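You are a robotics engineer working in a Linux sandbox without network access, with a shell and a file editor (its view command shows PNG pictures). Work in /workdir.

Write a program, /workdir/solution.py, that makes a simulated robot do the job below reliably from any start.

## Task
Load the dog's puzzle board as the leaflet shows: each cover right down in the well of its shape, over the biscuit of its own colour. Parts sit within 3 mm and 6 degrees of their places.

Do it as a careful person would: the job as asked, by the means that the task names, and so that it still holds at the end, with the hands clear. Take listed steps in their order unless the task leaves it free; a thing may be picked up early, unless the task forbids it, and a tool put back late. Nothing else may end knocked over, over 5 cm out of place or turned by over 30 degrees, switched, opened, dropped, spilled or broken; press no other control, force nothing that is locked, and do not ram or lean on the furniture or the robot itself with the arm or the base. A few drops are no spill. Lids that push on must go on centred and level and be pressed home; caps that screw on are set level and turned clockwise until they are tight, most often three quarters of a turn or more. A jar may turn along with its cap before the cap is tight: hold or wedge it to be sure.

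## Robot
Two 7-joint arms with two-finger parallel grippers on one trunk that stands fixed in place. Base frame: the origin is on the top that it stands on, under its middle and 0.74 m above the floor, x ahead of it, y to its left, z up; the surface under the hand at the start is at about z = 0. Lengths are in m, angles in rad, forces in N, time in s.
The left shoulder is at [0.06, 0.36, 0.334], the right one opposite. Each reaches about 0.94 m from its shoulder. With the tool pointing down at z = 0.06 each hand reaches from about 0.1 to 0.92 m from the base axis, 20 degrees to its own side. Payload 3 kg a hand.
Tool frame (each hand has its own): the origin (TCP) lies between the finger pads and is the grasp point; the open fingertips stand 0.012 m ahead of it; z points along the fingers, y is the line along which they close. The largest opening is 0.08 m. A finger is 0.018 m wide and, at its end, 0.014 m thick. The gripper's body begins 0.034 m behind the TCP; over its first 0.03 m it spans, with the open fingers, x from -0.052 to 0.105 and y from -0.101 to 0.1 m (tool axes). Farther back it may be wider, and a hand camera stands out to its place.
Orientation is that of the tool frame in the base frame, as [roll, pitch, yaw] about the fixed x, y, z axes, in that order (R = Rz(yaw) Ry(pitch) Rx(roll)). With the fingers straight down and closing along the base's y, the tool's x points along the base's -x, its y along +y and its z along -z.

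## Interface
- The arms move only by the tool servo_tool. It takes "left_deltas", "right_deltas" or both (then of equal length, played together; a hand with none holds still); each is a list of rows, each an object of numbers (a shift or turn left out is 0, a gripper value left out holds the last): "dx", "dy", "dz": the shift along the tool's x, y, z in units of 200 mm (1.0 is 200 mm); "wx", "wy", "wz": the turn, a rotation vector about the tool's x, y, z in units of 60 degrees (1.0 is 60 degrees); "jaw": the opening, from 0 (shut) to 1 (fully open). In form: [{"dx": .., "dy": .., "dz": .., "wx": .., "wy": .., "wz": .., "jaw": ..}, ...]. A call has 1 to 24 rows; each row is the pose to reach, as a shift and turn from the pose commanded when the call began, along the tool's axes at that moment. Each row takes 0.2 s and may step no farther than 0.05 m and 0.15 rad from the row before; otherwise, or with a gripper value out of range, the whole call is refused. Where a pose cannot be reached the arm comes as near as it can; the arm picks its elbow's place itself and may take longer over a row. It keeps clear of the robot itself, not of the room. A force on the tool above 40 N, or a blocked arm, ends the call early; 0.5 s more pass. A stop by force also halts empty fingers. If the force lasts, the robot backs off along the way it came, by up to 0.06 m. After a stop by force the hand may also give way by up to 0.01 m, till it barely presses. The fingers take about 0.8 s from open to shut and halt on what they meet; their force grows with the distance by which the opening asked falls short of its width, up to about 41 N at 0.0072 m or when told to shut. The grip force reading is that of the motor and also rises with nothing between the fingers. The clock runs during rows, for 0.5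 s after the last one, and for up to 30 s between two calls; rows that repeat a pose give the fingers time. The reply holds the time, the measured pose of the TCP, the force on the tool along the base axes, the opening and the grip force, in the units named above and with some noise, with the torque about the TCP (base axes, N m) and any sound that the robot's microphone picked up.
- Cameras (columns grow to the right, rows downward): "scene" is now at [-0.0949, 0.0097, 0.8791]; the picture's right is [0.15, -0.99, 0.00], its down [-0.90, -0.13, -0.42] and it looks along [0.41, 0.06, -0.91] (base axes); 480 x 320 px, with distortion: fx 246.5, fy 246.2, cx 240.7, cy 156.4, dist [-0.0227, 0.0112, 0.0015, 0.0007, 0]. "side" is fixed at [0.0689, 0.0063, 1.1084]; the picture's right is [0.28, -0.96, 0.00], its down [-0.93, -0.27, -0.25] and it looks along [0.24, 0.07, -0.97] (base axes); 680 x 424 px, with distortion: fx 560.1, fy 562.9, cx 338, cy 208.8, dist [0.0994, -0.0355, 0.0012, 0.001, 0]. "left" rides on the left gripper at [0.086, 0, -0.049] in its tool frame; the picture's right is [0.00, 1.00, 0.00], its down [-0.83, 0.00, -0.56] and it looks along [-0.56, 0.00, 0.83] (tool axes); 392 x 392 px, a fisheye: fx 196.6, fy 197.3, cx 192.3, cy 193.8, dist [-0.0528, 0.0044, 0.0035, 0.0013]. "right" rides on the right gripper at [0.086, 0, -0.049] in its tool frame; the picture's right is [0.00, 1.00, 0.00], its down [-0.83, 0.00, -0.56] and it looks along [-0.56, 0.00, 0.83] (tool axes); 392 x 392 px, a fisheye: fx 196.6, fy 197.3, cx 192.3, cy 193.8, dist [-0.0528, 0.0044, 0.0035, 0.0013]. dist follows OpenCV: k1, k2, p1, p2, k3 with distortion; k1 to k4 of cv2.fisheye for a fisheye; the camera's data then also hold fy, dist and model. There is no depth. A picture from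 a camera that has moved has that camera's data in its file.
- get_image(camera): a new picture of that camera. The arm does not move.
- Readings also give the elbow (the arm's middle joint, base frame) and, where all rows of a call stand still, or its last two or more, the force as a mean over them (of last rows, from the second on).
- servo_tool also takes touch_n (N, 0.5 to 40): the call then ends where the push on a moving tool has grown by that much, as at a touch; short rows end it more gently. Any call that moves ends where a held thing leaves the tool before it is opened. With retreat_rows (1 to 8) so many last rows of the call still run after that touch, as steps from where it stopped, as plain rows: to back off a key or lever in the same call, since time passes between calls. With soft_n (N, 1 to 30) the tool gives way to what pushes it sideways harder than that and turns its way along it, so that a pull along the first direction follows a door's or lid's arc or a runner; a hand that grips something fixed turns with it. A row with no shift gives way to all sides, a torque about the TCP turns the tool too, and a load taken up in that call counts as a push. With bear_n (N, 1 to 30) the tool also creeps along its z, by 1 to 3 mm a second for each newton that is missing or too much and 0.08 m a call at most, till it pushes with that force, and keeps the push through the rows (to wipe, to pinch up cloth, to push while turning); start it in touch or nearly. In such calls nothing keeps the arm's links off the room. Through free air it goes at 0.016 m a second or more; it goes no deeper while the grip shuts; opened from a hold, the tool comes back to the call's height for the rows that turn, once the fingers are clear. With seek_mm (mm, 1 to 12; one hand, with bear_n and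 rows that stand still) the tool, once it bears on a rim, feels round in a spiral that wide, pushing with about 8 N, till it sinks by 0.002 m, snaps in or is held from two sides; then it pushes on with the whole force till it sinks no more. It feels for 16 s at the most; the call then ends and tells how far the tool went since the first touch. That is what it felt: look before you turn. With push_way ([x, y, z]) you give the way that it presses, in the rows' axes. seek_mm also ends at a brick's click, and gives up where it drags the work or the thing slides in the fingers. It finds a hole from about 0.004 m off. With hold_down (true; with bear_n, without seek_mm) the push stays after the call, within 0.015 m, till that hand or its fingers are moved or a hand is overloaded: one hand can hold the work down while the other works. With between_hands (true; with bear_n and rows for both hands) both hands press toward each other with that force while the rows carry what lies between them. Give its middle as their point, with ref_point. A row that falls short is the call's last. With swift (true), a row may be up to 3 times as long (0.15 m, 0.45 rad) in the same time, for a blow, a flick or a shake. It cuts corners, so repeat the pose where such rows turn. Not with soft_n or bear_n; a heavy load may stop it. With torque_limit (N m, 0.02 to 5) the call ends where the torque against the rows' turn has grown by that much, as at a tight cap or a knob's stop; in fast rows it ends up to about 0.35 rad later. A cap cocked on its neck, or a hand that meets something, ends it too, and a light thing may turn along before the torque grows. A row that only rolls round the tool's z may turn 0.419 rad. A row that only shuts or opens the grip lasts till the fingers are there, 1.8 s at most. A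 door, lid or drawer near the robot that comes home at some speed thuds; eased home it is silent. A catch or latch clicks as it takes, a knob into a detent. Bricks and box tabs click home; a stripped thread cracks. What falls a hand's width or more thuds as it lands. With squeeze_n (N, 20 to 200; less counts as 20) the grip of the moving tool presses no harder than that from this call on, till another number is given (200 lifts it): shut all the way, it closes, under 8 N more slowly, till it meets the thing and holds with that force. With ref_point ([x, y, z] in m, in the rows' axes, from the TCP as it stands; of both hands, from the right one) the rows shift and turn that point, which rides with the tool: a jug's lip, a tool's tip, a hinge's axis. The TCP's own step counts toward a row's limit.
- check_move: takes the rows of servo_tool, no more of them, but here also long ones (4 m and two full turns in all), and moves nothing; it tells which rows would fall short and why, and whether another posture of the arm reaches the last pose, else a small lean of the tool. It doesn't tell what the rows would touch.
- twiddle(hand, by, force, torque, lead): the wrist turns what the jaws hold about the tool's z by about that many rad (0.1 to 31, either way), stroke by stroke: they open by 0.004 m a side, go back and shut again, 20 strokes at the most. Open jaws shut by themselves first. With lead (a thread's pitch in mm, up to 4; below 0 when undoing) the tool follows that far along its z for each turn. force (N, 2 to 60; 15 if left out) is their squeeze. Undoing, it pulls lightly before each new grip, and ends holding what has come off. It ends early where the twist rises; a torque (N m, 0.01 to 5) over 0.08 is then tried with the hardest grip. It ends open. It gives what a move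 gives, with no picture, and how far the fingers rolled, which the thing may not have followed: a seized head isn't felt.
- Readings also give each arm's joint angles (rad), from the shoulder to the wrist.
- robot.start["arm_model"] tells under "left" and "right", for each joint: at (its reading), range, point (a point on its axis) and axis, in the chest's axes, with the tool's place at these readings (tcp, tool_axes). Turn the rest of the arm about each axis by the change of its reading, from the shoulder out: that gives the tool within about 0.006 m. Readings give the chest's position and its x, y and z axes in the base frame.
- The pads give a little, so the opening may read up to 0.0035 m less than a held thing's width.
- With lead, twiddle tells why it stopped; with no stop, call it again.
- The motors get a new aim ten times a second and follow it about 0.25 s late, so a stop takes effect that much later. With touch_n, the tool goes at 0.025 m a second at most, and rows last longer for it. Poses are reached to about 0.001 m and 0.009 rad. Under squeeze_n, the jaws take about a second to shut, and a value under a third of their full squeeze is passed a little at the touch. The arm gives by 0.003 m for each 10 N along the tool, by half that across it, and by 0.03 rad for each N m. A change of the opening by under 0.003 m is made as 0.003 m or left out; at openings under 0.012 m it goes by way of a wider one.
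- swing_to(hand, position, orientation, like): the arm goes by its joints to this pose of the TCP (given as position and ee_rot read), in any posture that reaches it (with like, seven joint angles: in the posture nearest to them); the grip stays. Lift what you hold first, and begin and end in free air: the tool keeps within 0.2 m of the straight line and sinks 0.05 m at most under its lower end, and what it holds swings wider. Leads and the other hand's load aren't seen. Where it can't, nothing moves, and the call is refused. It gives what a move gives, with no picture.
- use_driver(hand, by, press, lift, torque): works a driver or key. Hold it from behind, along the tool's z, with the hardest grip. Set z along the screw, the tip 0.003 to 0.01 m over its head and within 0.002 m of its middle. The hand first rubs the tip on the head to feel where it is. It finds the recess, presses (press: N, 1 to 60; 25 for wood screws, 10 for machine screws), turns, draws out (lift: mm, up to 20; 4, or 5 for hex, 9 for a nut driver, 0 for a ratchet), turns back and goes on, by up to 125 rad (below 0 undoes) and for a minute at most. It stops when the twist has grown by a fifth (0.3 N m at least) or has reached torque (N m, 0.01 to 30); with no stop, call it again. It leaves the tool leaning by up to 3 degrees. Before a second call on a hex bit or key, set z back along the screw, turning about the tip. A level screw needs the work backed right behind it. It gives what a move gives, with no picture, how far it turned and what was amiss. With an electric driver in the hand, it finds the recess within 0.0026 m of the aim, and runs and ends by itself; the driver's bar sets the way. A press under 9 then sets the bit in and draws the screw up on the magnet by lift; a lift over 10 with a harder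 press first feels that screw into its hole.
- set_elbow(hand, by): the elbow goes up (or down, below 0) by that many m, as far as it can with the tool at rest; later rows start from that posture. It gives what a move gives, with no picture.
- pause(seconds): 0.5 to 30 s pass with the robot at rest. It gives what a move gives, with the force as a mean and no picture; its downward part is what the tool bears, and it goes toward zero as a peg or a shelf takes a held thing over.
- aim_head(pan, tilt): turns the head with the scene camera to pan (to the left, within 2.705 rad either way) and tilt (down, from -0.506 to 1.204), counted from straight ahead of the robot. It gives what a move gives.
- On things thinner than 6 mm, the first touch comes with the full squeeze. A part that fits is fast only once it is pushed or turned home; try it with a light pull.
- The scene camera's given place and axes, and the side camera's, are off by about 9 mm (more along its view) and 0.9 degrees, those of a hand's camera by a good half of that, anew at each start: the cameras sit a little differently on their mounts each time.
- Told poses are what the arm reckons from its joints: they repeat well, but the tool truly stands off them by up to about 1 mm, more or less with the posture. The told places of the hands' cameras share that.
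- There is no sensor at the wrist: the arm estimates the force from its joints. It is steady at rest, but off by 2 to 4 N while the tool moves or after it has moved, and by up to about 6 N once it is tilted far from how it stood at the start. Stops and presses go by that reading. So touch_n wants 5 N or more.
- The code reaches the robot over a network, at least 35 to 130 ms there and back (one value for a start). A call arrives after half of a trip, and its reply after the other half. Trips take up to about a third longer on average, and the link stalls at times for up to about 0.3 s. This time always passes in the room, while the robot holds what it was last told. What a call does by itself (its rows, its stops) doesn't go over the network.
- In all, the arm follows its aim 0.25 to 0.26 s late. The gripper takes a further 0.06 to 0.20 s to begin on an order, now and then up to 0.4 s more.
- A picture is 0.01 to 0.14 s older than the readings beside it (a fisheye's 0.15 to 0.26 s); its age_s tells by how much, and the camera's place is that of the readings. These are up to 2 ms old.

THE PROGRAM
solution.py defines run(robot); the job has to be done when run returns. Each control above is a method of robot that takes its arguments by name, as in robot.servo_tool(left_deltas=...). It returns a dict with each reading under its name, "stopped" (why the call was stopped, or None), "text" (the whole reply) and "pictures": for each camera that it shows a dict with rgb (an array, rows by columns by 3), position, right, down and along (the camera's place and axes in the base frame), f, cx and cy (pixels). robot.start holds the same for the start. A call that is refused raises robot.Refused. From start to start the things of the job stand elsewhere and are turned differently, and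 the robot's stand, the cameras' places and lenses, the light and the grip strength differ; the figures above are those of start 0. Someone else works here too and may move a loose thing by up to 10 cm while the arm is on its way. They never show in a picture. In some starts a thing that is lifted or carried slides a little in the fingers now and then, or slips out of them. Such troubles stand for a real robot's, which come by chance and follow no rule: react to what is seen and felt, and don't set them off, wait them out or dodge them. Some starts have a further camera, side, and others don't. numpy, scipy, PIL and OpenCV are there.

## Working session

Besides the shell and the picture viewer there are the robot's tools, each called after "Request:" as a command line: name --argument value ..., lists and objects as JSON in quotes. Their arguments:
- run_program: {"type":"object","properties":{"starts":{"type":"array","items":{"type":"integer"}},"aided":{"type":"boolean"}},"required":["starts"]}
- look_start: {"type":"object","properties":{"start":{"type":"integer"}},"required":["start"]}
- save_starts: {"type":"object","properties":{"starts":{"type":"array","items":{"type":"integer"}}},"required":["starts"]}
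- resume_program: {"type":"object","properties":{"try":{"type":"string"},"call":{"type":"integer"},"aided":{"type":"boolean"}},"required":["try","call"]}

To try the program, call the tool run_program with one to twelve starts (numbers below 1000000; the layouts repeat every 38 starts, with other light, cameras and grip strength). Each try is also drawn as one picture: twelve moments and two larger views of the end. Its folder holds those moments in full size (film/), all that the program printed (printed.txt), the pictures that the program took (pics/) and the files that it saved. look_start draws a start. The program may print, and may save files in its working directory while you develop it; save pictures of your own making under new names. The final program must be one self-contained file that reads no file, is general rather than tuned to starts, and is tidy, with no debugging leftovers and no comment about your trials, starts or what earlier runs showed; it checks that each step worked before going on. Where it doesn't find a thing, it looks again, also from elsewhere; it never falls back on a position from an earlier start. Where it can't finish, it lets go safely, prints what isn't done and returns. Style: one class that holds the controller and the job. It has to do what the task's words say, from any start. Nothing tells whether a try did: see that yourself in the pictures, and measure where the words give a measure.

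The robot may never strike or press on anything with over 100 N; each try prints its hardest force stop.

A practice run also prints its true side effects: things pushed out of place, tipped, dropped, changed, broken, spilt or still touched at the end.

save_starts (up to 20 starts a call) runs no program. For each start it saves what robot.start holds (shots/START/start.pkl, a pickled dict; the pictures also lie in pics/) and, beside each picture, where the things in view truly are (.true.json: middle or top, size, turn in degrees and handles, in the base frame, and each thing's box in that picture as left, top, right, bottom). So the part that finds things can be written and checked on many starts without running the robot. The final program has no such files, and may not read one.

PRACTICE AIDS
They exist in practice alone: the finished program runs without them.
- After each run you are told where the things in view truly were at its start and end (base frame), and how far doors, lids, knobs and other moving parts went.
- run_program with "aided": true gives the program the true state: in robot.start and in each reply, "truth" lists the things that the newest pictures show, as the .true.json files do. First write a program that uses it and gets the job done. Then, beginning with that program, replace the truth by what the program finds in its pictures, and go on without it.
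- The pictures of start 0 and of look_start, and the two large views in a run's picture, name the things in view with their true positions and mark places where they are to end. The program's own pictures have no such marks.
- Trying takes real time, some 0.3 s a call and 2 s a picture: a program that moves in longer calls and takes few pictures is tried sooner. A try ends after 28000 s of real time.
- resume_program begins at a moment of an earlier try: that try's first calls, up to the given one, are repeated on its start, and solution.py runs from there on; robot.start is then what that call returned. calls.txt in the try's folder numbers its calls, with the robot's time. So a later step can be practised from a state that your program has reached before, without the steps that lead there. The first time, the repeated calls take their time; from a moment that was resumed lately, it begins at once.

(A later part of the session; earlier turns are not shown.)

View /workdir/v/a.png

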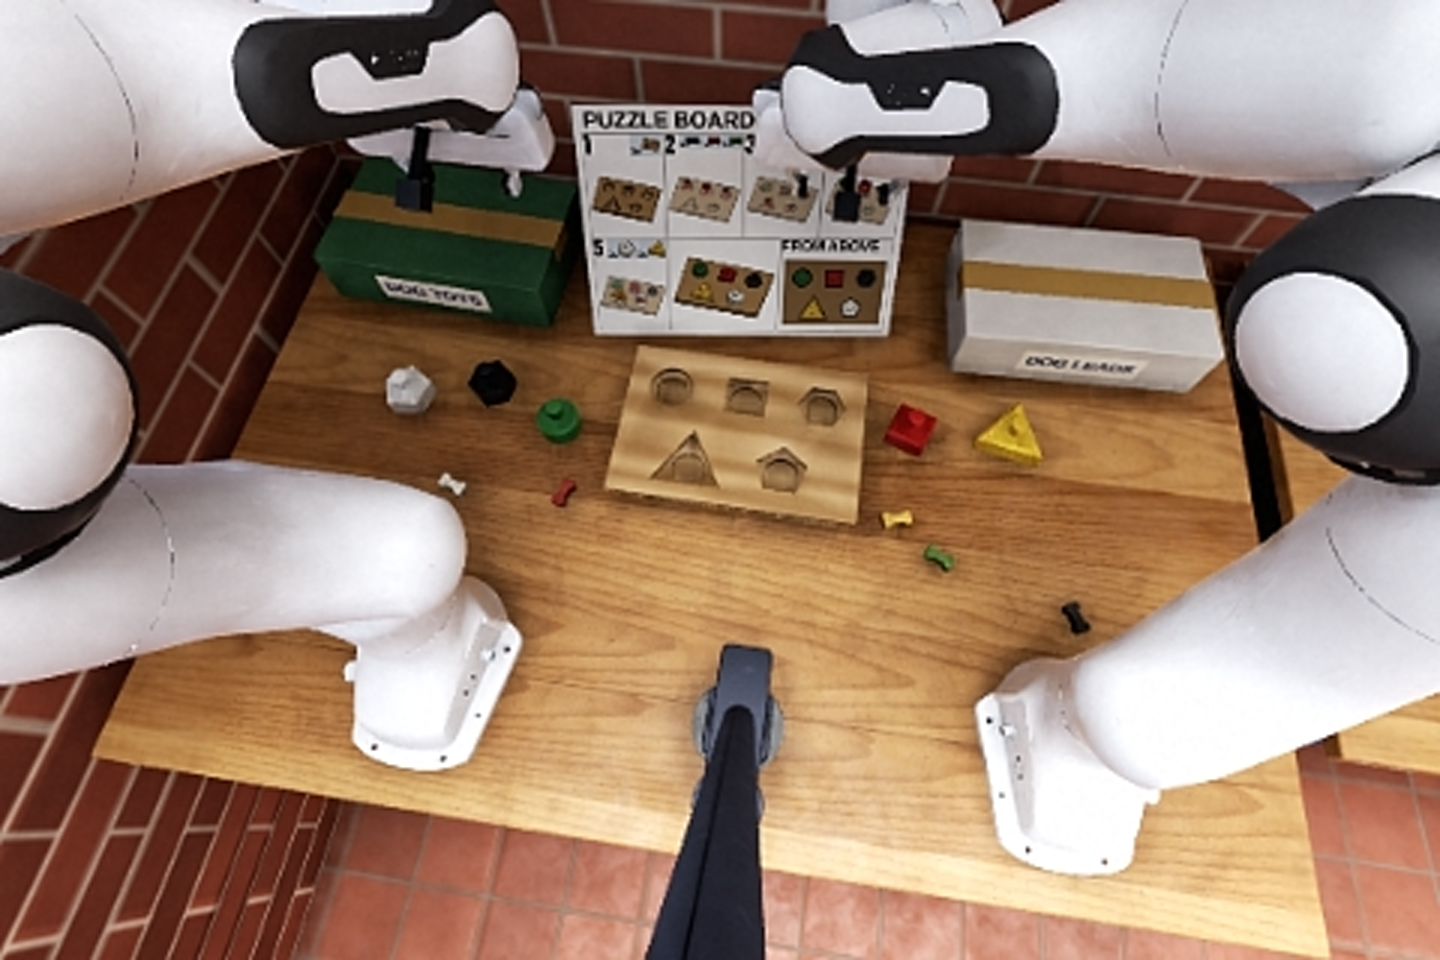

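View /workdir/v/b.png

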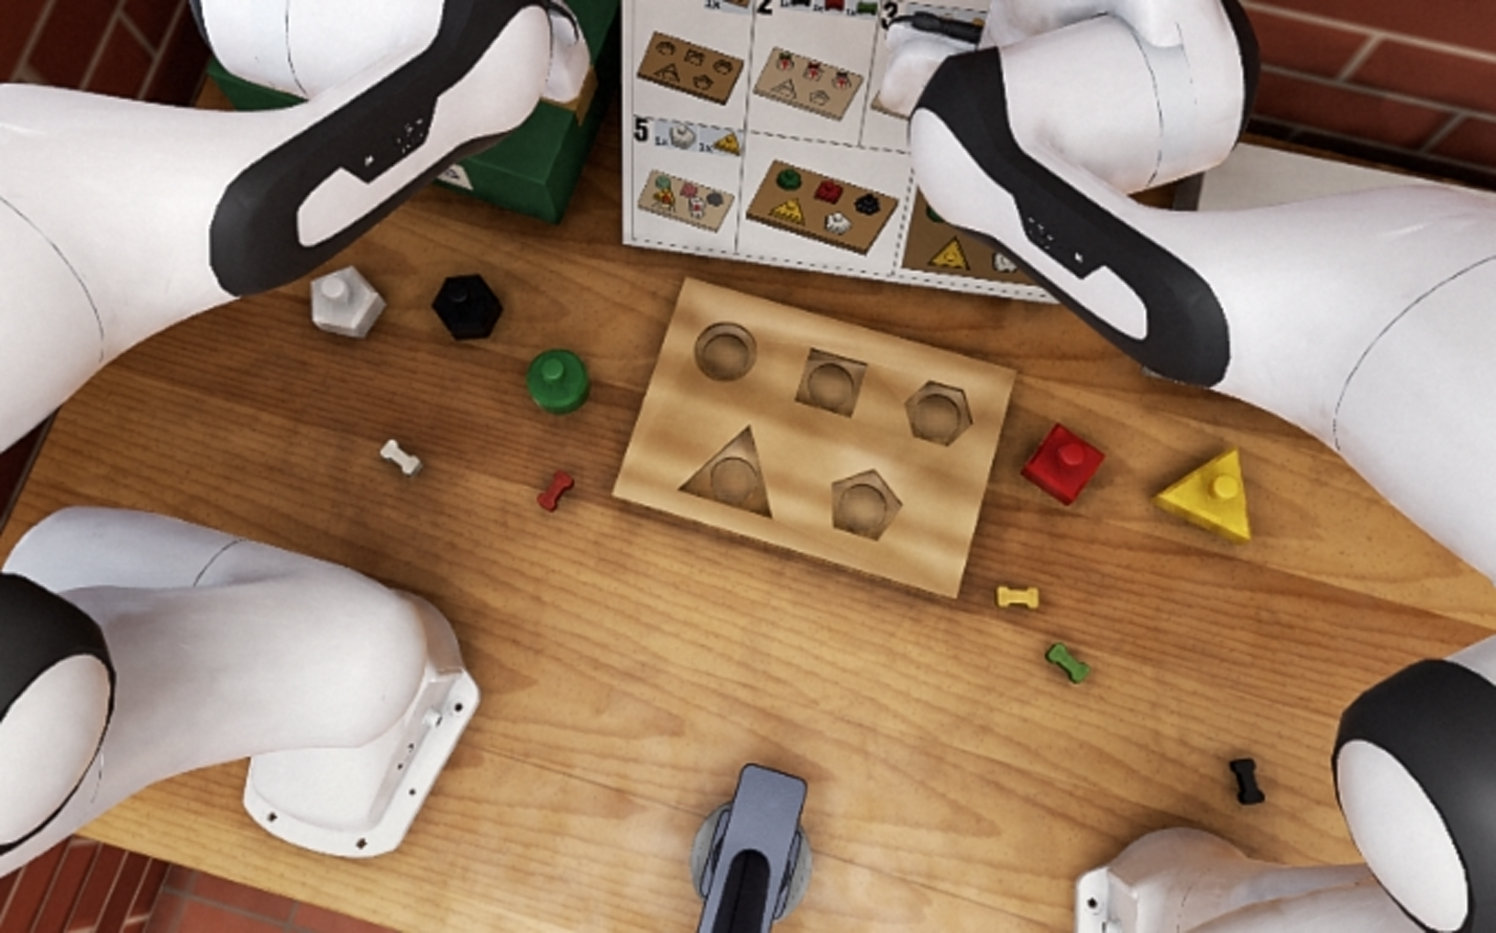

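View /workdir/v/c.png

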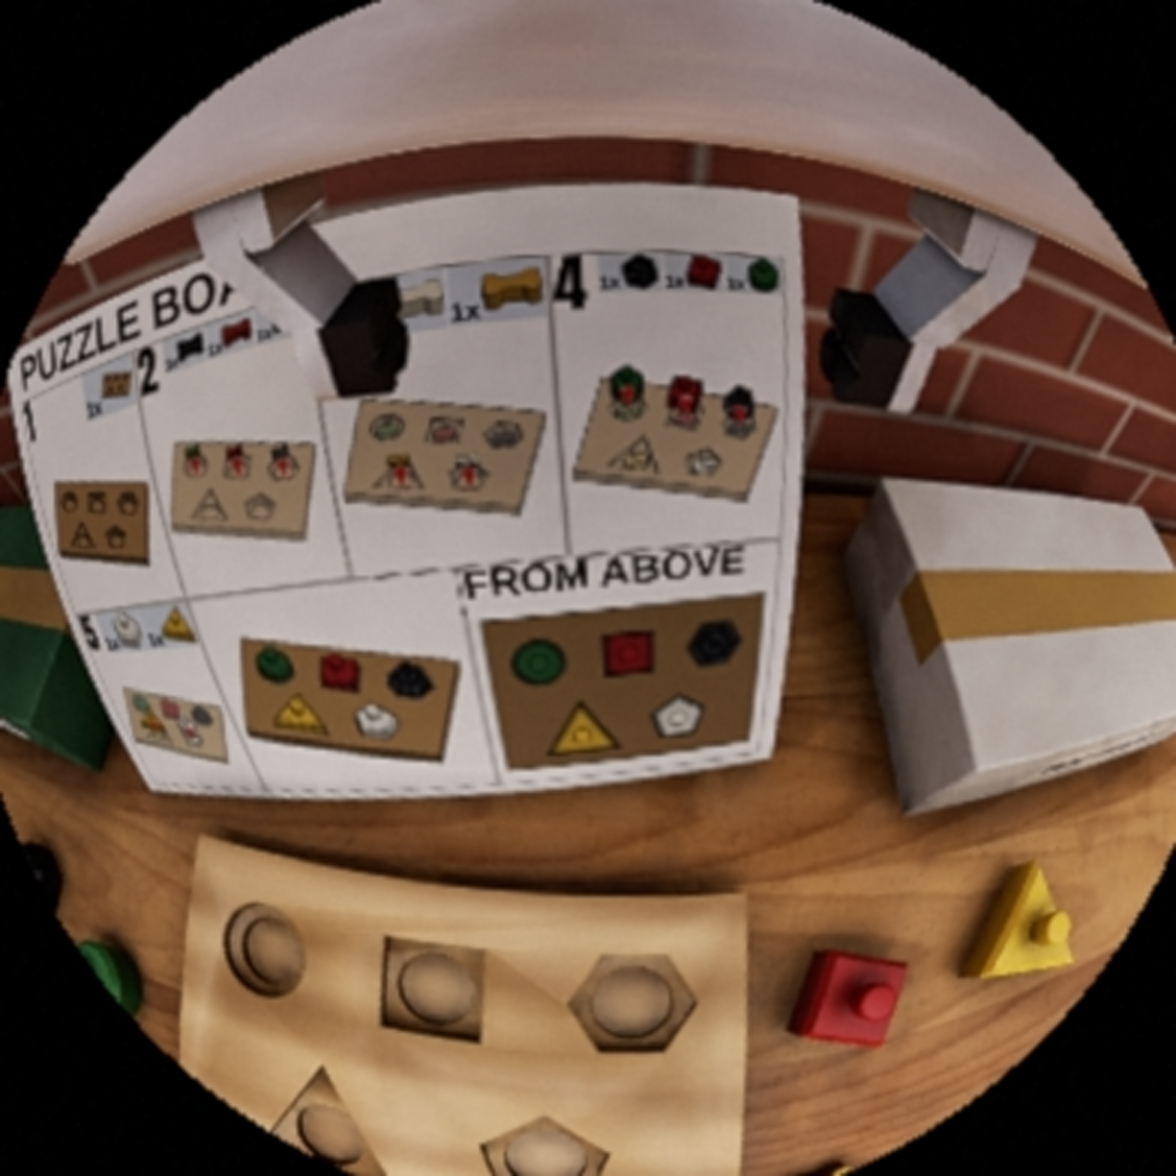

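```bash
cd /workdir; python3 -c "
import cv2, numpy as np
for k in range(4):
    tiles=[]
    for s in range(k*10,k*10+10):
        if s<38:
            im=cv2.imread(f'shots/{s}/pics/000_scene.png')[10:250,40:440]
            im=cv2.resize(im,None,fx=1.5,fy=1.5,interpolation=cv2.INTER_CUBIC)
            cv2.putText(im,str(s),(5,350),0,1,(0,255,0),2)
        else: im=np.zeros_like(im)
        tiles.append(im)
    tiles+= [np.zeros_like(im)]*2
    cv2.imwrite(f'v/m{k}.png', np.vstack([np.hstack(tiles[i*3:i*3+3]) for i in range(4)]))
"
```

```text
(no output)
```

View /workdir/v/m0.png

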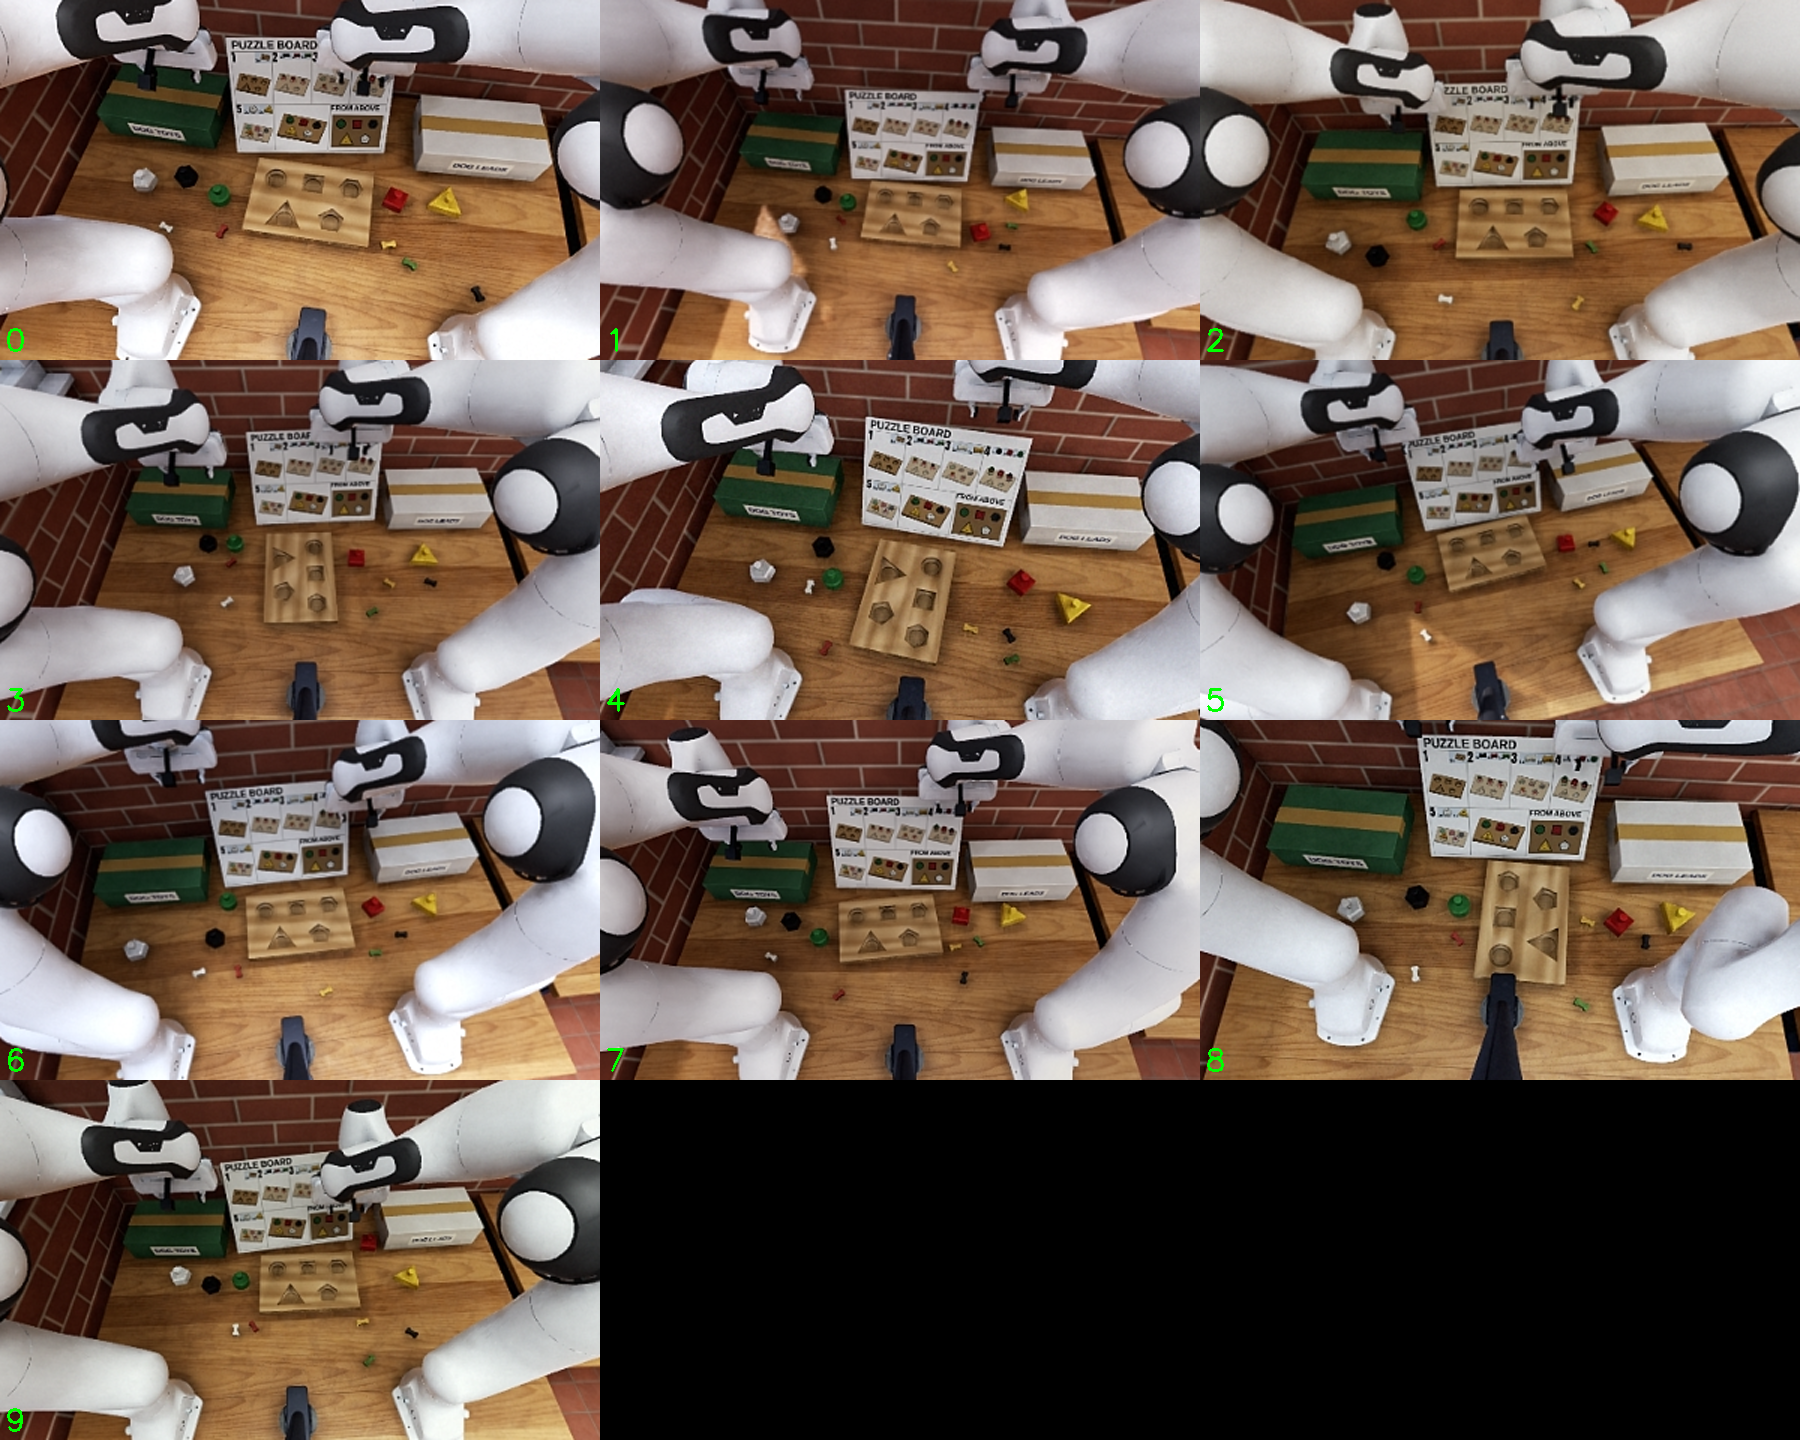

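View /workdir/v/m1.png

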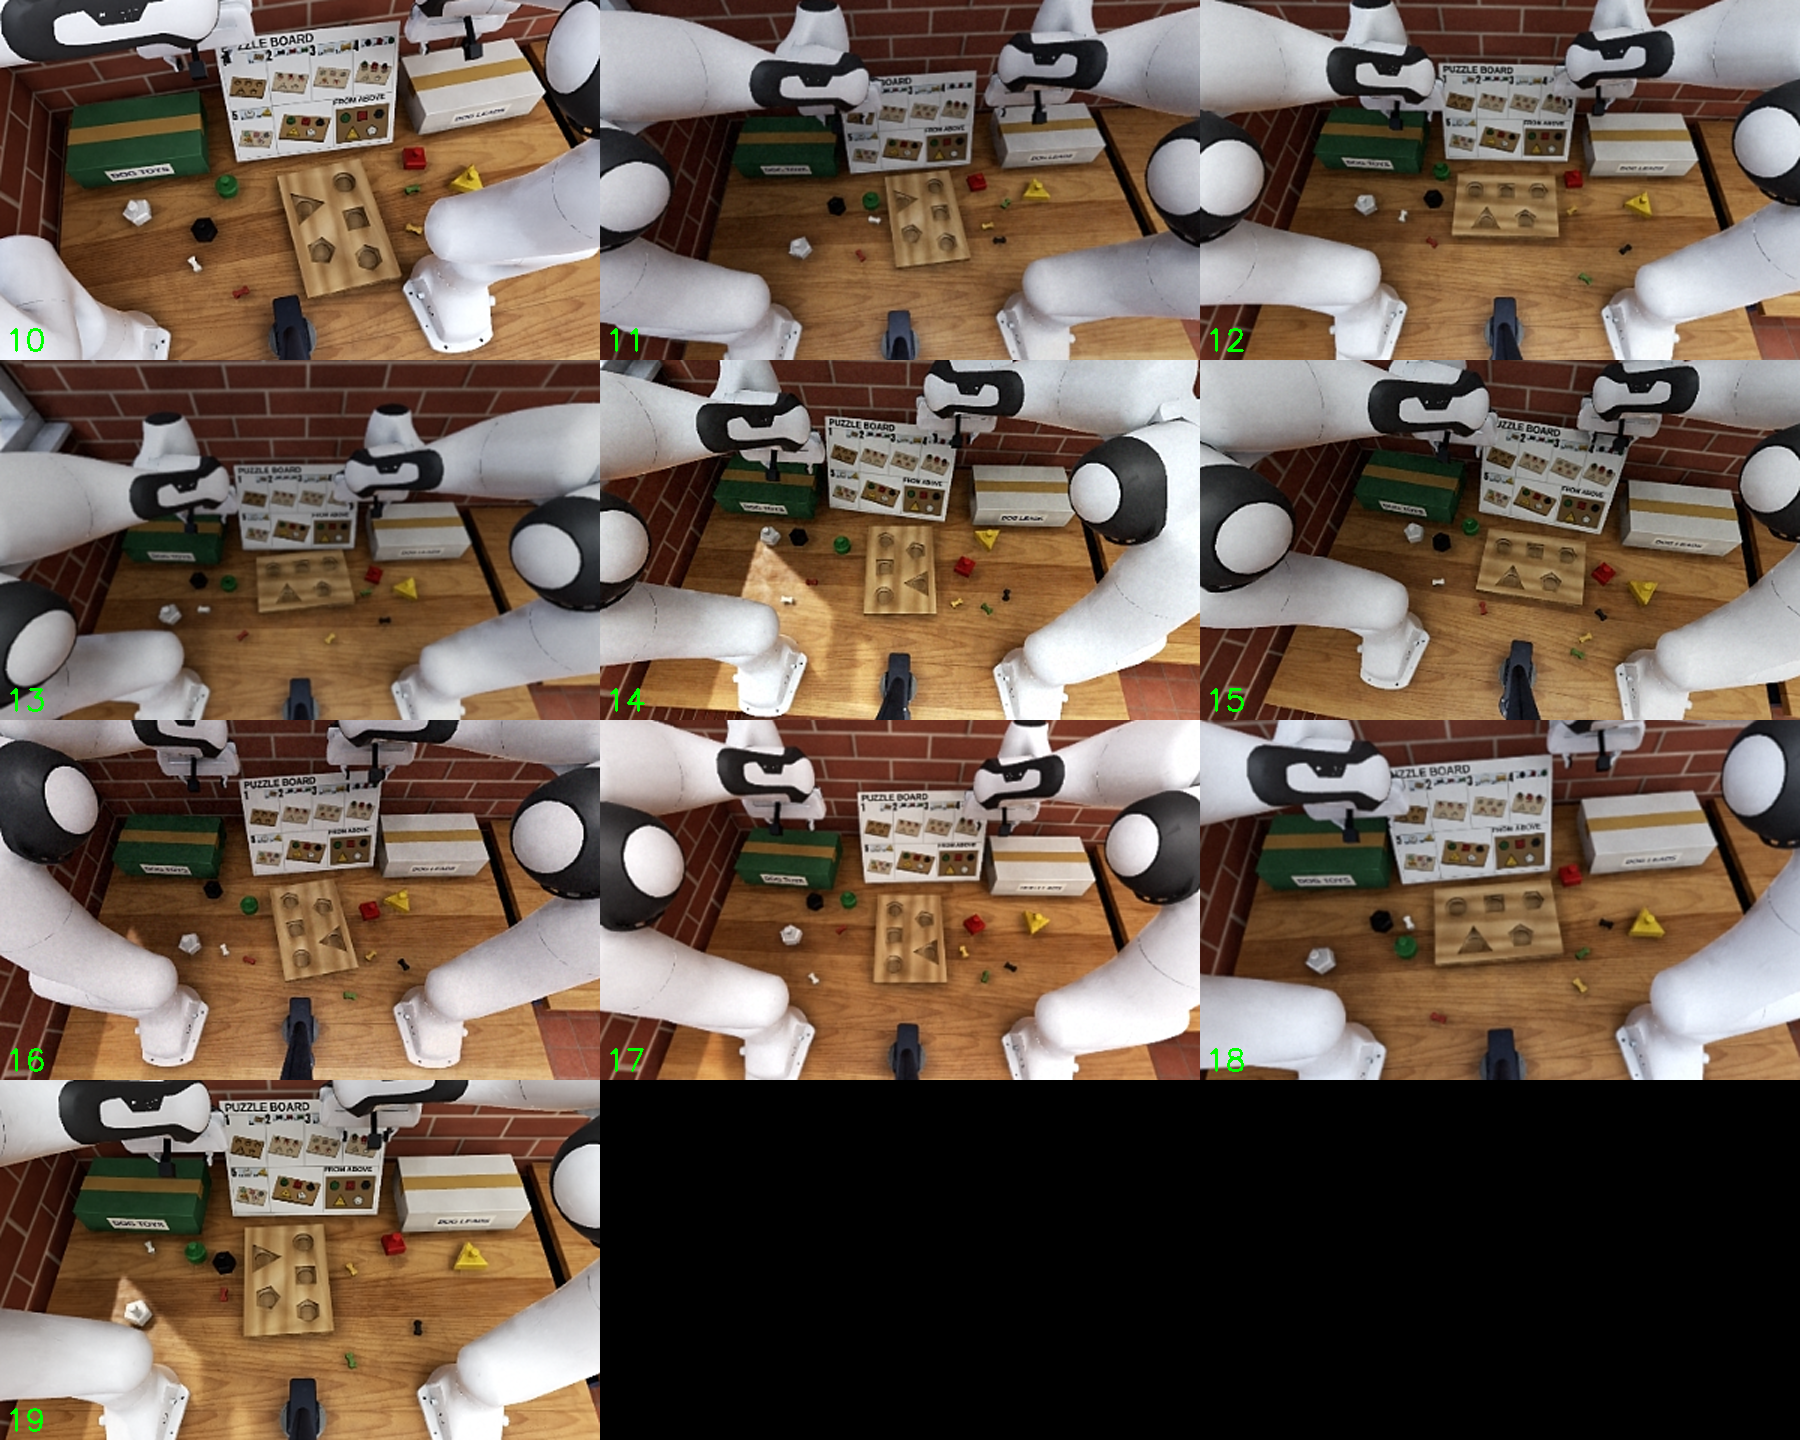

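View /workdir/v/m2.png

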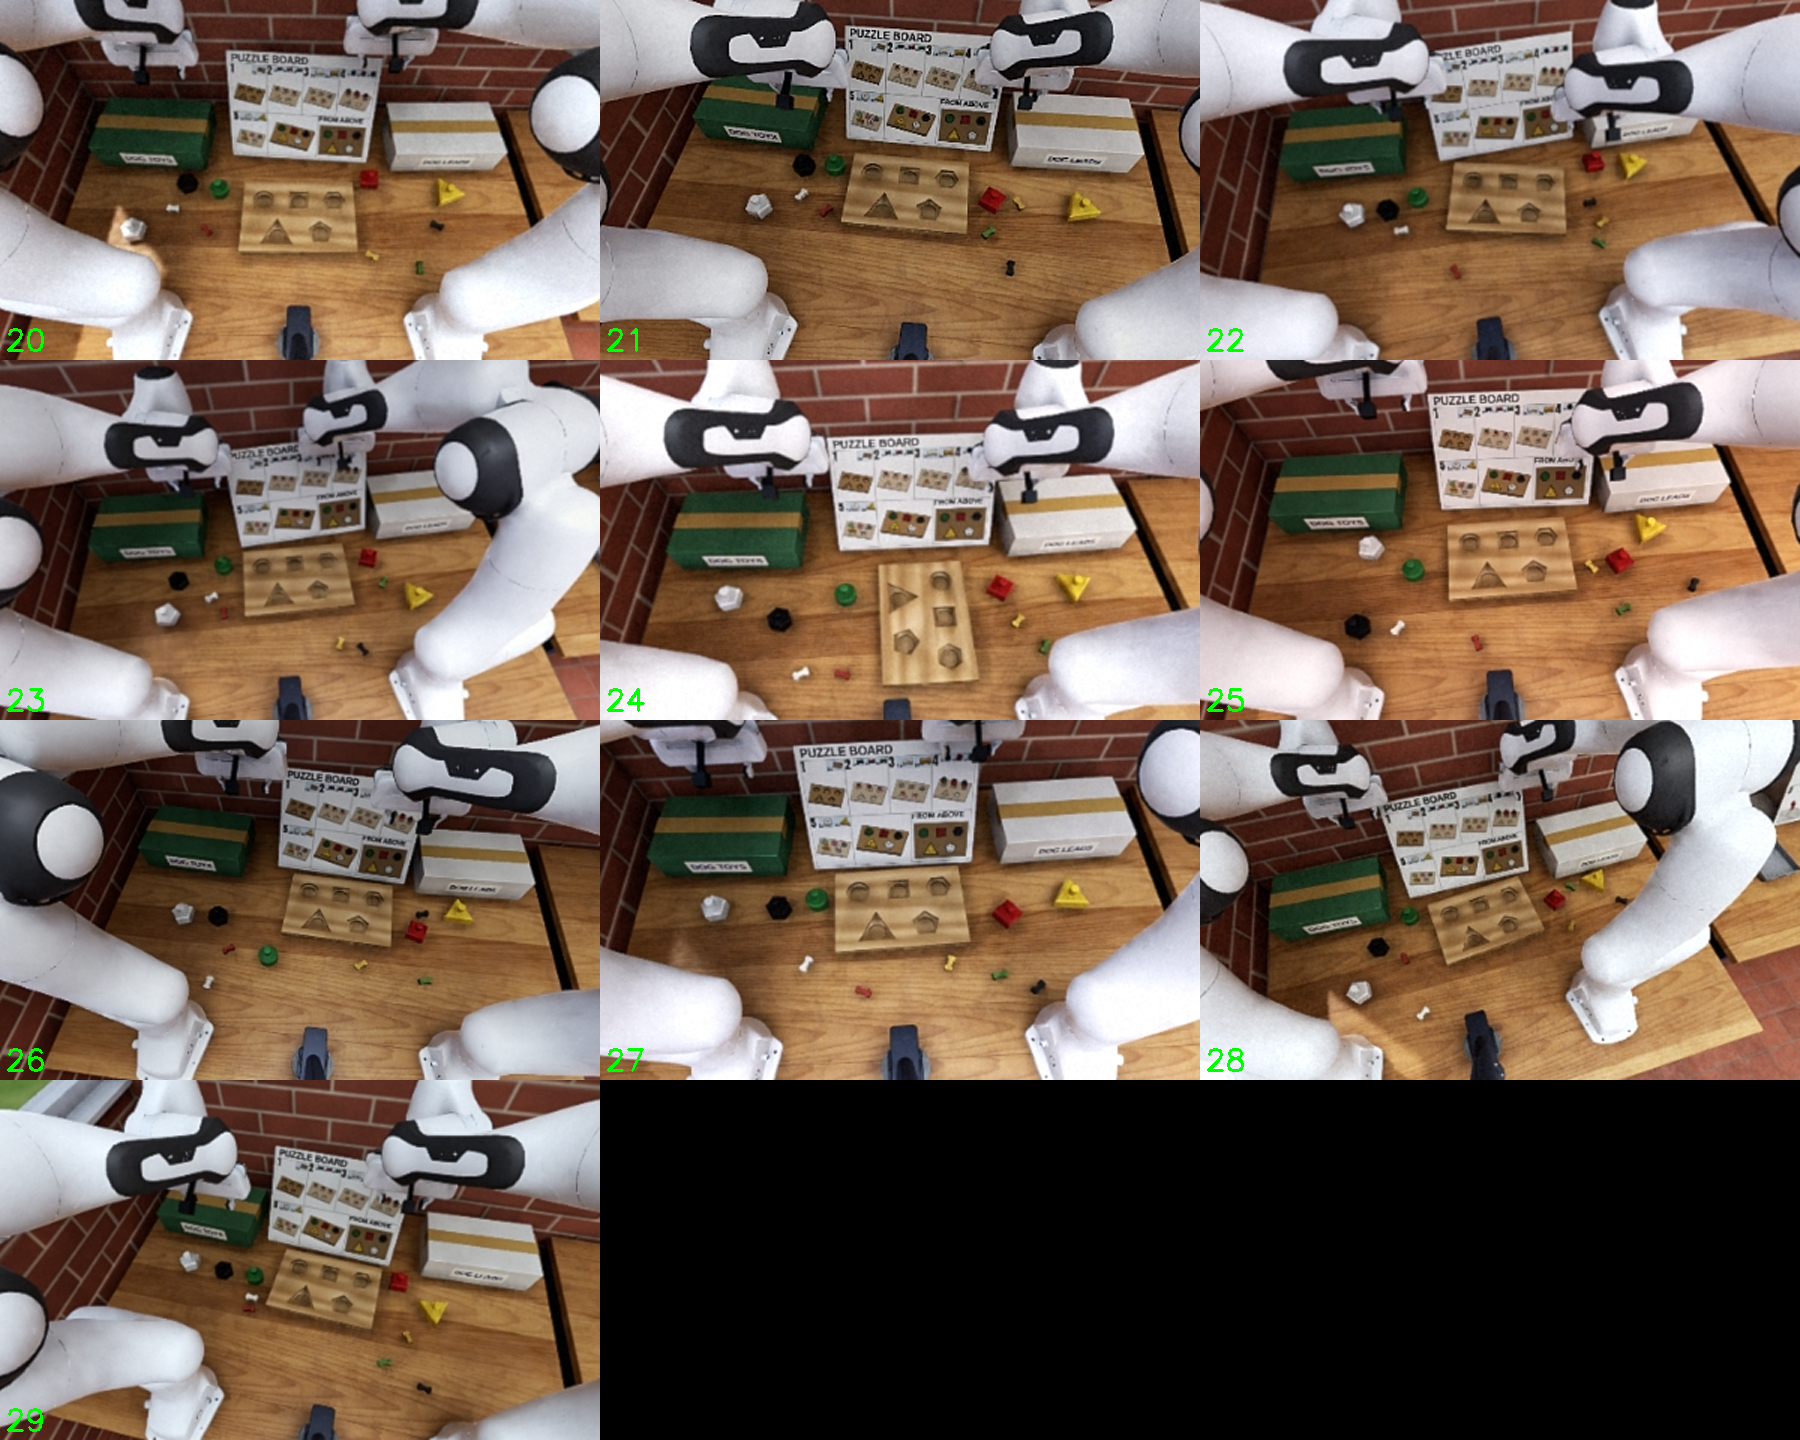

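```bash
cd /workdir; python3 - <<'E'
import json,pickle,glob
import numpy as np
rows={}
for s in range(38):
    things={}
    for f in glob.glob(f'shots/{s}/pics/*.true.json'):
        for t in json.load(open(f))['things']:
            things[(t['name'],tuple(t['centre']))]=t
    L=list(things.values())
    b=[t for t in L if t['name']=='puzzle board'][0]
    lf=[t for t in L if t['name']=='leaflet'][0]
    print(s,len(L),'B',b['centre'][:2],b['yaw'],'L',lf['centre'][:2],lf['yaw'], ' '.join(f"{t['name'][:3]}({t['centre'][0]:.2f},{t['centre'][1]:.2f})" for t in sorted(L,key=lambda t:t['name']) if 'cover' in t['name'] or 'bone' in t['name']))
    for t in L: rows.setdefault(t['name'],[]).append(t['centre']+t['size'])
for k,v in rows.items():
    v=np.array(v); print(k,v.min(0),v.max(0))
E
```

```text
0 14 B [0.37, 0.045] -91.0 L [0.628, 0.079] -83.0 bon(0.23,-0.22) bon(0.26,0.26) bon(0.18,-0.38) bon(0.28,-0.17) bon(0.24,0.41) fiv(0.37,0.51) rou(0.35,0.29) six(0.40,0.39) squ(0.41,-0.18) thr(0.41,-0.32)
1 14 B [0.37, -0.005] -91.0 L [0.608, 0.022] -87.0 bon(0.35,-0.34) bon(0.33,0.24) bon(0.27,-0.31) bon(0.19,-0.14) bon(0.24,0.25) fiv(0.30,0.41) rou(0.39,0.22) six(0.42,0.31) squ(0.32,-0.23) thr(0.44,-0.37)
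2 13 B [0.369, -0.04] -91.0 L [0.605, -0.016] -90.0 bon(0.29,-0.26) bon(0.31,0.17) bon(0.29,-0.52) bon(0.14,-0.20) bon(0.15,0.14) fiv(0.32,0.45) rou(0.39,0.24) six(0.28,0.34) squ(0.40,-0.31) thr(0.37,-0.43)
3 14 B [0.368, 0.025] -177.0 L [0.686, -0.02] -86.0 bon(0.25,-0.20) bon(0.42,0.25) bon(0.35,-0.39) bon(0.35,-0.26) bon(0.27,0.25) fiv(0.36,0.40) rou(0.49,0.25) six(0.48,0.34) squ(0.43,-0.16) thr(0.46,-0.38)
4 14 B [0.3, 0.038] 174.0 L [0.608, -0.022] -95.0 bon(0.16,-0.24) bon(0.14,0.22) bon(0.23,-0.23) bon(0.23,-0.14) bon(0.31,0.30) fiv(0.34,0.45) rou(0.33,0.24) six(0.43,0.29) squ(0.38,-0.27) thr(0.30,-0.39)
5 14 B [0.45, -0.093] -87.0 L [0.684, -0.101] -91.0 bon(0.30,-0.44) bon(0.31,0.17) bon(0.40,-0.44) bon(0.27,-0.34) bon(0.21,0.15) fiv(0.33,0.34) rou(0.42,0.16) six(0.49,0.25) squ(0.42,-0.35) thr(0.40,-0.56)
6 14 B [0.385, -0.05] -90.0 L [0.655, -0.029] -89.0 bon(0.26,-0.27) bon(0.24,0.14) bon(0.31,-0.36) bon(0.15,-0.10) bon(0.25,0.26) fiv(0.35,0.45) rou(0.49,0.17) six(0.36,0.21) squ(0.41,-0.30) thr(0.41,-0.46)
7 14 B [0.405, 0.052] -84.0 L [0.665, 0.032] -91.0 bon(0.36,-0.24) bon(0.18,0.19) bon(0.23,-0.18) bon(0.34,-0.16) bon(0.30,0.42) fiv(0.44,0.50) rou(0.37,0.28) six(0.43,0.38) squ(0.45,-0.19) thr(0.44,-0.34)
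8 14 B [0.236, -0.045] -2.0 L [0.519, 0.008] -89.0 bon(0.03,-0.19) bon(0.18,0.12) bon(0.20,-0.36) bon(0.24,-0.21) bon(0.08,0.22) fiv(0.24,0.41) rou(0.27,0.12) six(0.29,0.24) squ(0.24,-0.29) thr(0.27,-0.45)
9 14 B [0.435, -0.05] -90.0 L [0.691, -0.005] -84.0 bon(0.16,-0.21) bon(0.28,0.13) bon(0.24,-0.36) bon(0.28,-0.21) bon(0.27,0.18) fiv(0.48,0.38) rou(0.45,0.18) six(0.44,0.28) squ(0.59,-0.28) thr(0.43,-0.38)
10 13 B [0.244, -0.149] -177.0 L [0.56, -0.149] -93.0 bon(0.30,-0.36) bon(0.12,0.10) bon(0.20,-0.33) bon(0.21,0.20) fiv(0.37,0.33) rou(0.40,0.10) six(0.29,0.17) squ(0.39,-0.39) thr(0.31,-0.51)
11 14 B [0.381, -0.095] -175.0 L [0.674, -0.059] -88.0 bon(0.42,-0.36) bon(0.26,0.11) bon(0.29,-0.32) bon(0.34,-0.29) bon(0.38,0.07) fiv(0.29,0.29) rou(0.45,0.07) six(0.43,0.19) squ(0.50,-0.28) thr(0.47,-0.47)
12 14 B [0.385, 0.0] -90.0 L [0.669, 0.0] -90.0 bon(0.15,-0.23) bon(0.26,0.22) bon(0.25,-0.36) bon(0.38,-0.21) bon(0.34,0.32) fiv(0.37,0.44) rou(0.51,0.22) six(0.40,0.23) squ(0.49,-0.22) thr(0.41,-0.43)
13 14 B [0.428, -0.015] -84.0 L [0.669, 0.0] -90.0 bon(0.38,-0.23) bon(0.23,0.18) bon(0.27,-0.28) bon(0.21,-0.10) bon(0.32,0.32) fiv(0.30,0.43) rou(0.42,0.24) six(0.43,0.35) squ(0.44,-0.27) thr(0.38,-0.38)
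14 14 B [0.369, 0.016] 3.0 L [0.688, 0.069] -95.0 bon(0.24,-0.26) bon(0.31,0.30) bon(0.29,-0.32) bon(0.26,-0.17) bon(0.24,0.36) fiv(0.47,0.47) rou(0.45,0.22) six(0.47,0.37) squ(0.39,-0.19) thr(0.49,-0.28)
15 14 B [0.335, 0.0] -90.0 L [0.604, -0.006] -94.0 bon(0.09,-0.16) bon(0.17,0.13) bon(0.21,-0.22) bon(0.13,-0.18) bon(0.24,0.28) fiv(0.39,0.41) rou(0.45,0.22) six(0.37,0.30) squ(0.34,-0.22) thr(0.31,-0.33)
16 14 B [0.316, -0.031] 11.0 L [0.635, -0.034] -84.0 bon(0.10,-0.14) bon(0.21,0.16) bon(0.20,-0.31) bon(0.22,-0.21) bon(0.24,0.24) fiv(0.26,0.35) rou(0.39,0.17) six(0.45,0.30) squ(0.38,-0.22) thr(0.42,-0.33)
17 14 B [0.373, 0.005] 3.0 L [0.706, -0.026] -86.0 bon(0.25,-0.23) bon(0.39,0.23) bon(0.28,-0.32) bon(0.33,-0.17) bon(0.22,0.29) fiv(0.36,0.40) rou(0.51,0.22) six(0.49,0.34) squ(0.43,-0.21) thr(0.45,-0.42)
18 14 B [0.372, -0.006] -88.0 L [0.621, 0.044] -88.0 bon(0.27,-0.22) bon(0.13,0.14) bon(0.35,-0.30) bon(0.18,-0.20) bon(0.39,0.23) fiv(0.29,0.44) rou(0.31,0.23) six(0.39,0.30) squ(0.50,-0.22) thr(0.35,-0.40)
19 14 B [0.36, 0.043] -177.0 L [0.67, -0.005] -89.0 bon(0.14,-0.12) bon(0.31,0.21) bon(0.22,-0.29) bon(0.39,-0.13) bon(0.46,0.43) fiv(0.26,0.42) rou(0.44,0.29) six(0.41,0.21) squ(0.47,-0.25) thr(0.41,-0.46)
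20 14 B [0.343, 0.003] -90.0 L [0.65, -0.003] -93.0 bon(0.20,-0.33) bon(0.30,0.26) bon(0.32,-0.40) bon(0.23,-0.20) bon(0.37,0.36) fiv(0.30,0.47) rou(0.43,0.24) six(0.45,0.34) squ(0.47,-0.21) thr(0.42,-0.45)
21 14 B [0.435, 0.05] -90.0 L [0.706, 0.036] -91.0 bon(0.34,-0.17) bon(0.36,0.26) bon(0.25,-0.22) bon(0.44,-0.25) bon(0.40,0.33) fiv(0.35,0.44) rou(0.50,0.26) six(0.49,0.35) squ(0.44,-0.18) thr(0.43,-0.40)
22 14 B [0.417, -0.096] -101.0 L [0.696, -0.118] -86.0 bon(0.25,-0.32) bon(0.22,0.07) bon(0.37,-0.33) bon(0.30,-0.34) bon(0.36,0.20) fiv(0.43,0.34) rou(0.46,0.15) six(0.43,0.24) squ(0.50,-0.37) thr(0.47,-0.47)
23 14 B [0.385, -0.05] -90.0 L [0.641, -0.086] -86.0 bon(0.35,-0.32) bon(0.30,0.17) bon(0.15,-0.21) bon(0.17,-0.15) bon(0.35,0.21) fiv(0.30,0.34) rou(0.46,0.17) six(0.42,0.31) squ(0.44,-0.28) thr(0.28,-0.41)
24 14 B [0.282, -0.081] -180.0 L [0.604, -0.074] -91.0 bon(0.20,-0.37) bon(0.16,0.12) bon(0.17,-0.44) bon(0.27,-0.32) bon(0.16,0.22) fiv(0.37,0.42) rou(0.36,0.12) six(0.30,0.28) squ(0.36,-0.29) thr(0.36,-0.49)
25 14 B [0.385, -0.05] -90.0 L [0.652, -0.086] -92.0 bon(0.22,-0.32) bon(0.16,0.05) bon(0.27,-0.51) bon(0.34,-0.26) bon(0.22,0.24) fiv(0.45,0.32) rou(0.37,0.20) six(0.23,0.34) squ(0.35,-0.34) thr(0.44,-0.45)
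26 14 B [0.462, -0.036] -92.0 L [0.703, -0.037] -94.0 bon(0.26,-0.29) bon(0.29,0.28) bon(0.48,-0.29) bon(0.29,-0.11) bon(0.18,0.31) fiv(0.39,0.44) rou(0.28,0.16) six(0.40,0.33) squ(0.41,-0.27) thr(0.48,-0.39)
27 14 B [0.385, -0.005] -88.0 L [0.619, 0.007] -90.0 bon(0.20,-0.23) bon(0.18,0.09) bon(0.17,-0.31) bon(0.23,-0.12) bon(0.25,0.22) fiv(0.41,0.46) rou(0.42,0.20) six(0.40,0.30) squ(0.35,-0.27) thr(0.39,-0.45)
28 14 B [0.373, -0.106] -85.0 L [0.621, -0.095] -90.0 bon(0.42,-0.42) bon(0.31,0.17) bon(0.32,-0.57) bon(0.27,-0.37) bon(0.13,0.14) fiv(0.24,0.30) rou(0.45,0.13) six(0.37,0.24) squ(0.38,-0.35) thr(0.40,-0.51)
29 14 B [0.446, 0.061] -93.0 L [0.689, 0.077] -94.0 bon(0.24,-0.14) bon(0.33,0.28) bon(0.20,-0.25) bon(0.33,-0.20) bon(0.37,0.28) fiv(0.46,0.52) rou(0.44,0.29) six(0.44,0.40) squ(0.52,-0.16) thr(0.44,-0.28)
30 13 B [0.304, 0.042] -161.0 L [0.607, 0.101] -91.0 bon(0.29,-0.25) bon(0.18,0.29) bon(0.38,-0.22) bon(0.07,-0.16) bon(0.25,0.25) fiv(0.30,0.54) rou(0.33,0.27) six(0.40,0.41) squ(0.27,-0.17) thr(0.36,-0.38)
31 14 B [0.358, -0.138] -164.0 L [0.669, -0.15] -90.0 bon(0.19,-0.33) bon(0.11,-0.07) bon(0.30,-0.62) bon(0.26,-0.40) bon(0.34,0.19) fiv(0.42,0.34) rou(0.34,0.09) six(0.44,0.14) squ(0.39,-0.36) thr(0.40,-0.56)
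32 14 B [0.402, 0.011] -90.0 L [0.631, 0.049] -92.0 bon(0.12,-0.25) bon(0.33,0.29) bon(0.20,-0.32) bon(0.16,-0.07) bon(0.26,0.28) fiv(0.39,0.43) rou(0.46,0.22) six(0.42,0.33) squ(0.36,-0.23) thr(0.39,-0.41)
33 14 B [0.343, 0.004] -92.0 L [0.668, -0.02] -90.0 bon(0.29,-0.34) bon(0.31,0.21) bon(0.17,-0.30) bon(0.28,-0.21) bon(0.23,0.25) fiv(0.28,0.47) rou(0.51,0.20) six(0.42,0.26) squ(0.36,-0.29) thr(0.42,-0.41)
34 14 B [0.312, -0.022] -159.0 L [0.619, 0.0] -90.0 bon(0.20,-0.36) bon(0.23,0.25) bon(0.22,-0.42) bon(0.30,-0.26) bon(0.12,0.26) fiv(0.24,0.32) rou(0.35,0.22) six(0.34,0.32) squ(0.40,-0.25) thr(0.37,-0.35)
35 14 B [0.362, 0.005] -89.0 L [0.636, -0.02] -84.0 bon(0.18,-0.28) bon(0.28,0.23) bon(0.26,-0.25) bon(0.19,-0.09) bon(0.28,0.39) fiv(0.42,0.45) rou(0.41,0.23) six(0.41,0.33) squ(0.35,-0.22) thr(0.43,-0.36)
36 14 B [0.385, -0.05] -90.0 L [0.643, -0.009] -91.0 bon(0.28,-0.30) bon(0.21,0.06) bon(0.18,-0.29) bon(0.35,-0.27) bon(0.33,0.24) fiv(0.41,0.41) rou(0.44,0.18) six(0.42,0.28) squ(0.43,-0.27) thr(0.39,-0.39)
37 14 B [0.427, -0.045] -89.0 L [0.677, -0.015] -87.0 bon(0.41,-0.30) bon(0.23,0.05) bon(0.39,-0.44) bon(0.18,-0.17) bon(0.36,0.27) fiv(0.32,0.40) rou(0.51,0.17) six(0.47,0.25) squ(0.47,-0.27) thr(0.48,-0.41)
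puzzle board [ 0.236 -0.149  0.013  0.32   0.22   0.026] [0.462 0.061 0.013 0.32  0.22  0.026]
bone biscuit [ 0.03  -0.618  0.008  0.036  0.018  0.015] [0.481 0.427 0.008 0.036 0.018 0.015]
round cover [0.268 0.075 0.028 0.057 0.057 0.055] [0.511 0.293 0.028 0.057 0.057 0.055]
square cover [ 0.243 -0.391  0.028  0.052  0.052  0.055] [ 0.587 -0.16   0.028  0.052  0.052  0.055]
six-sided cover [0.225 0.141 0.028 0.062 0.054 0.055] [0.495 0.409 0.028 0.062 0.054 0.055]
three-sided cover [ 0.267 -0.563  0.028  0.087  0.075  0.055] [ 0.487 -0.276  0.028  0.087  0.075  0.055]
five-sided cover [0.243 0.288 0.028 0.063 0.06  0.055] [0.478 0.538 0.028 0.063 0.06  0.055]
leaflet [ 0.519 -0.15   0.133  0.42   0.193  0.265] [0.706 0.101 0.133 0.42  0.193 0.265]
dog toys carton [0.465 0.3   0.045 0.33  0.2   0.09 ] [0.665 0.5   0.045 0.33  0.2   0.09 ]
dog leads carton [ 0.47  -0.59   0.045  0.33   0.2    0.09 ] [ 0.67  -0.39   0.045  0.33   0.2    0.09 ]
```

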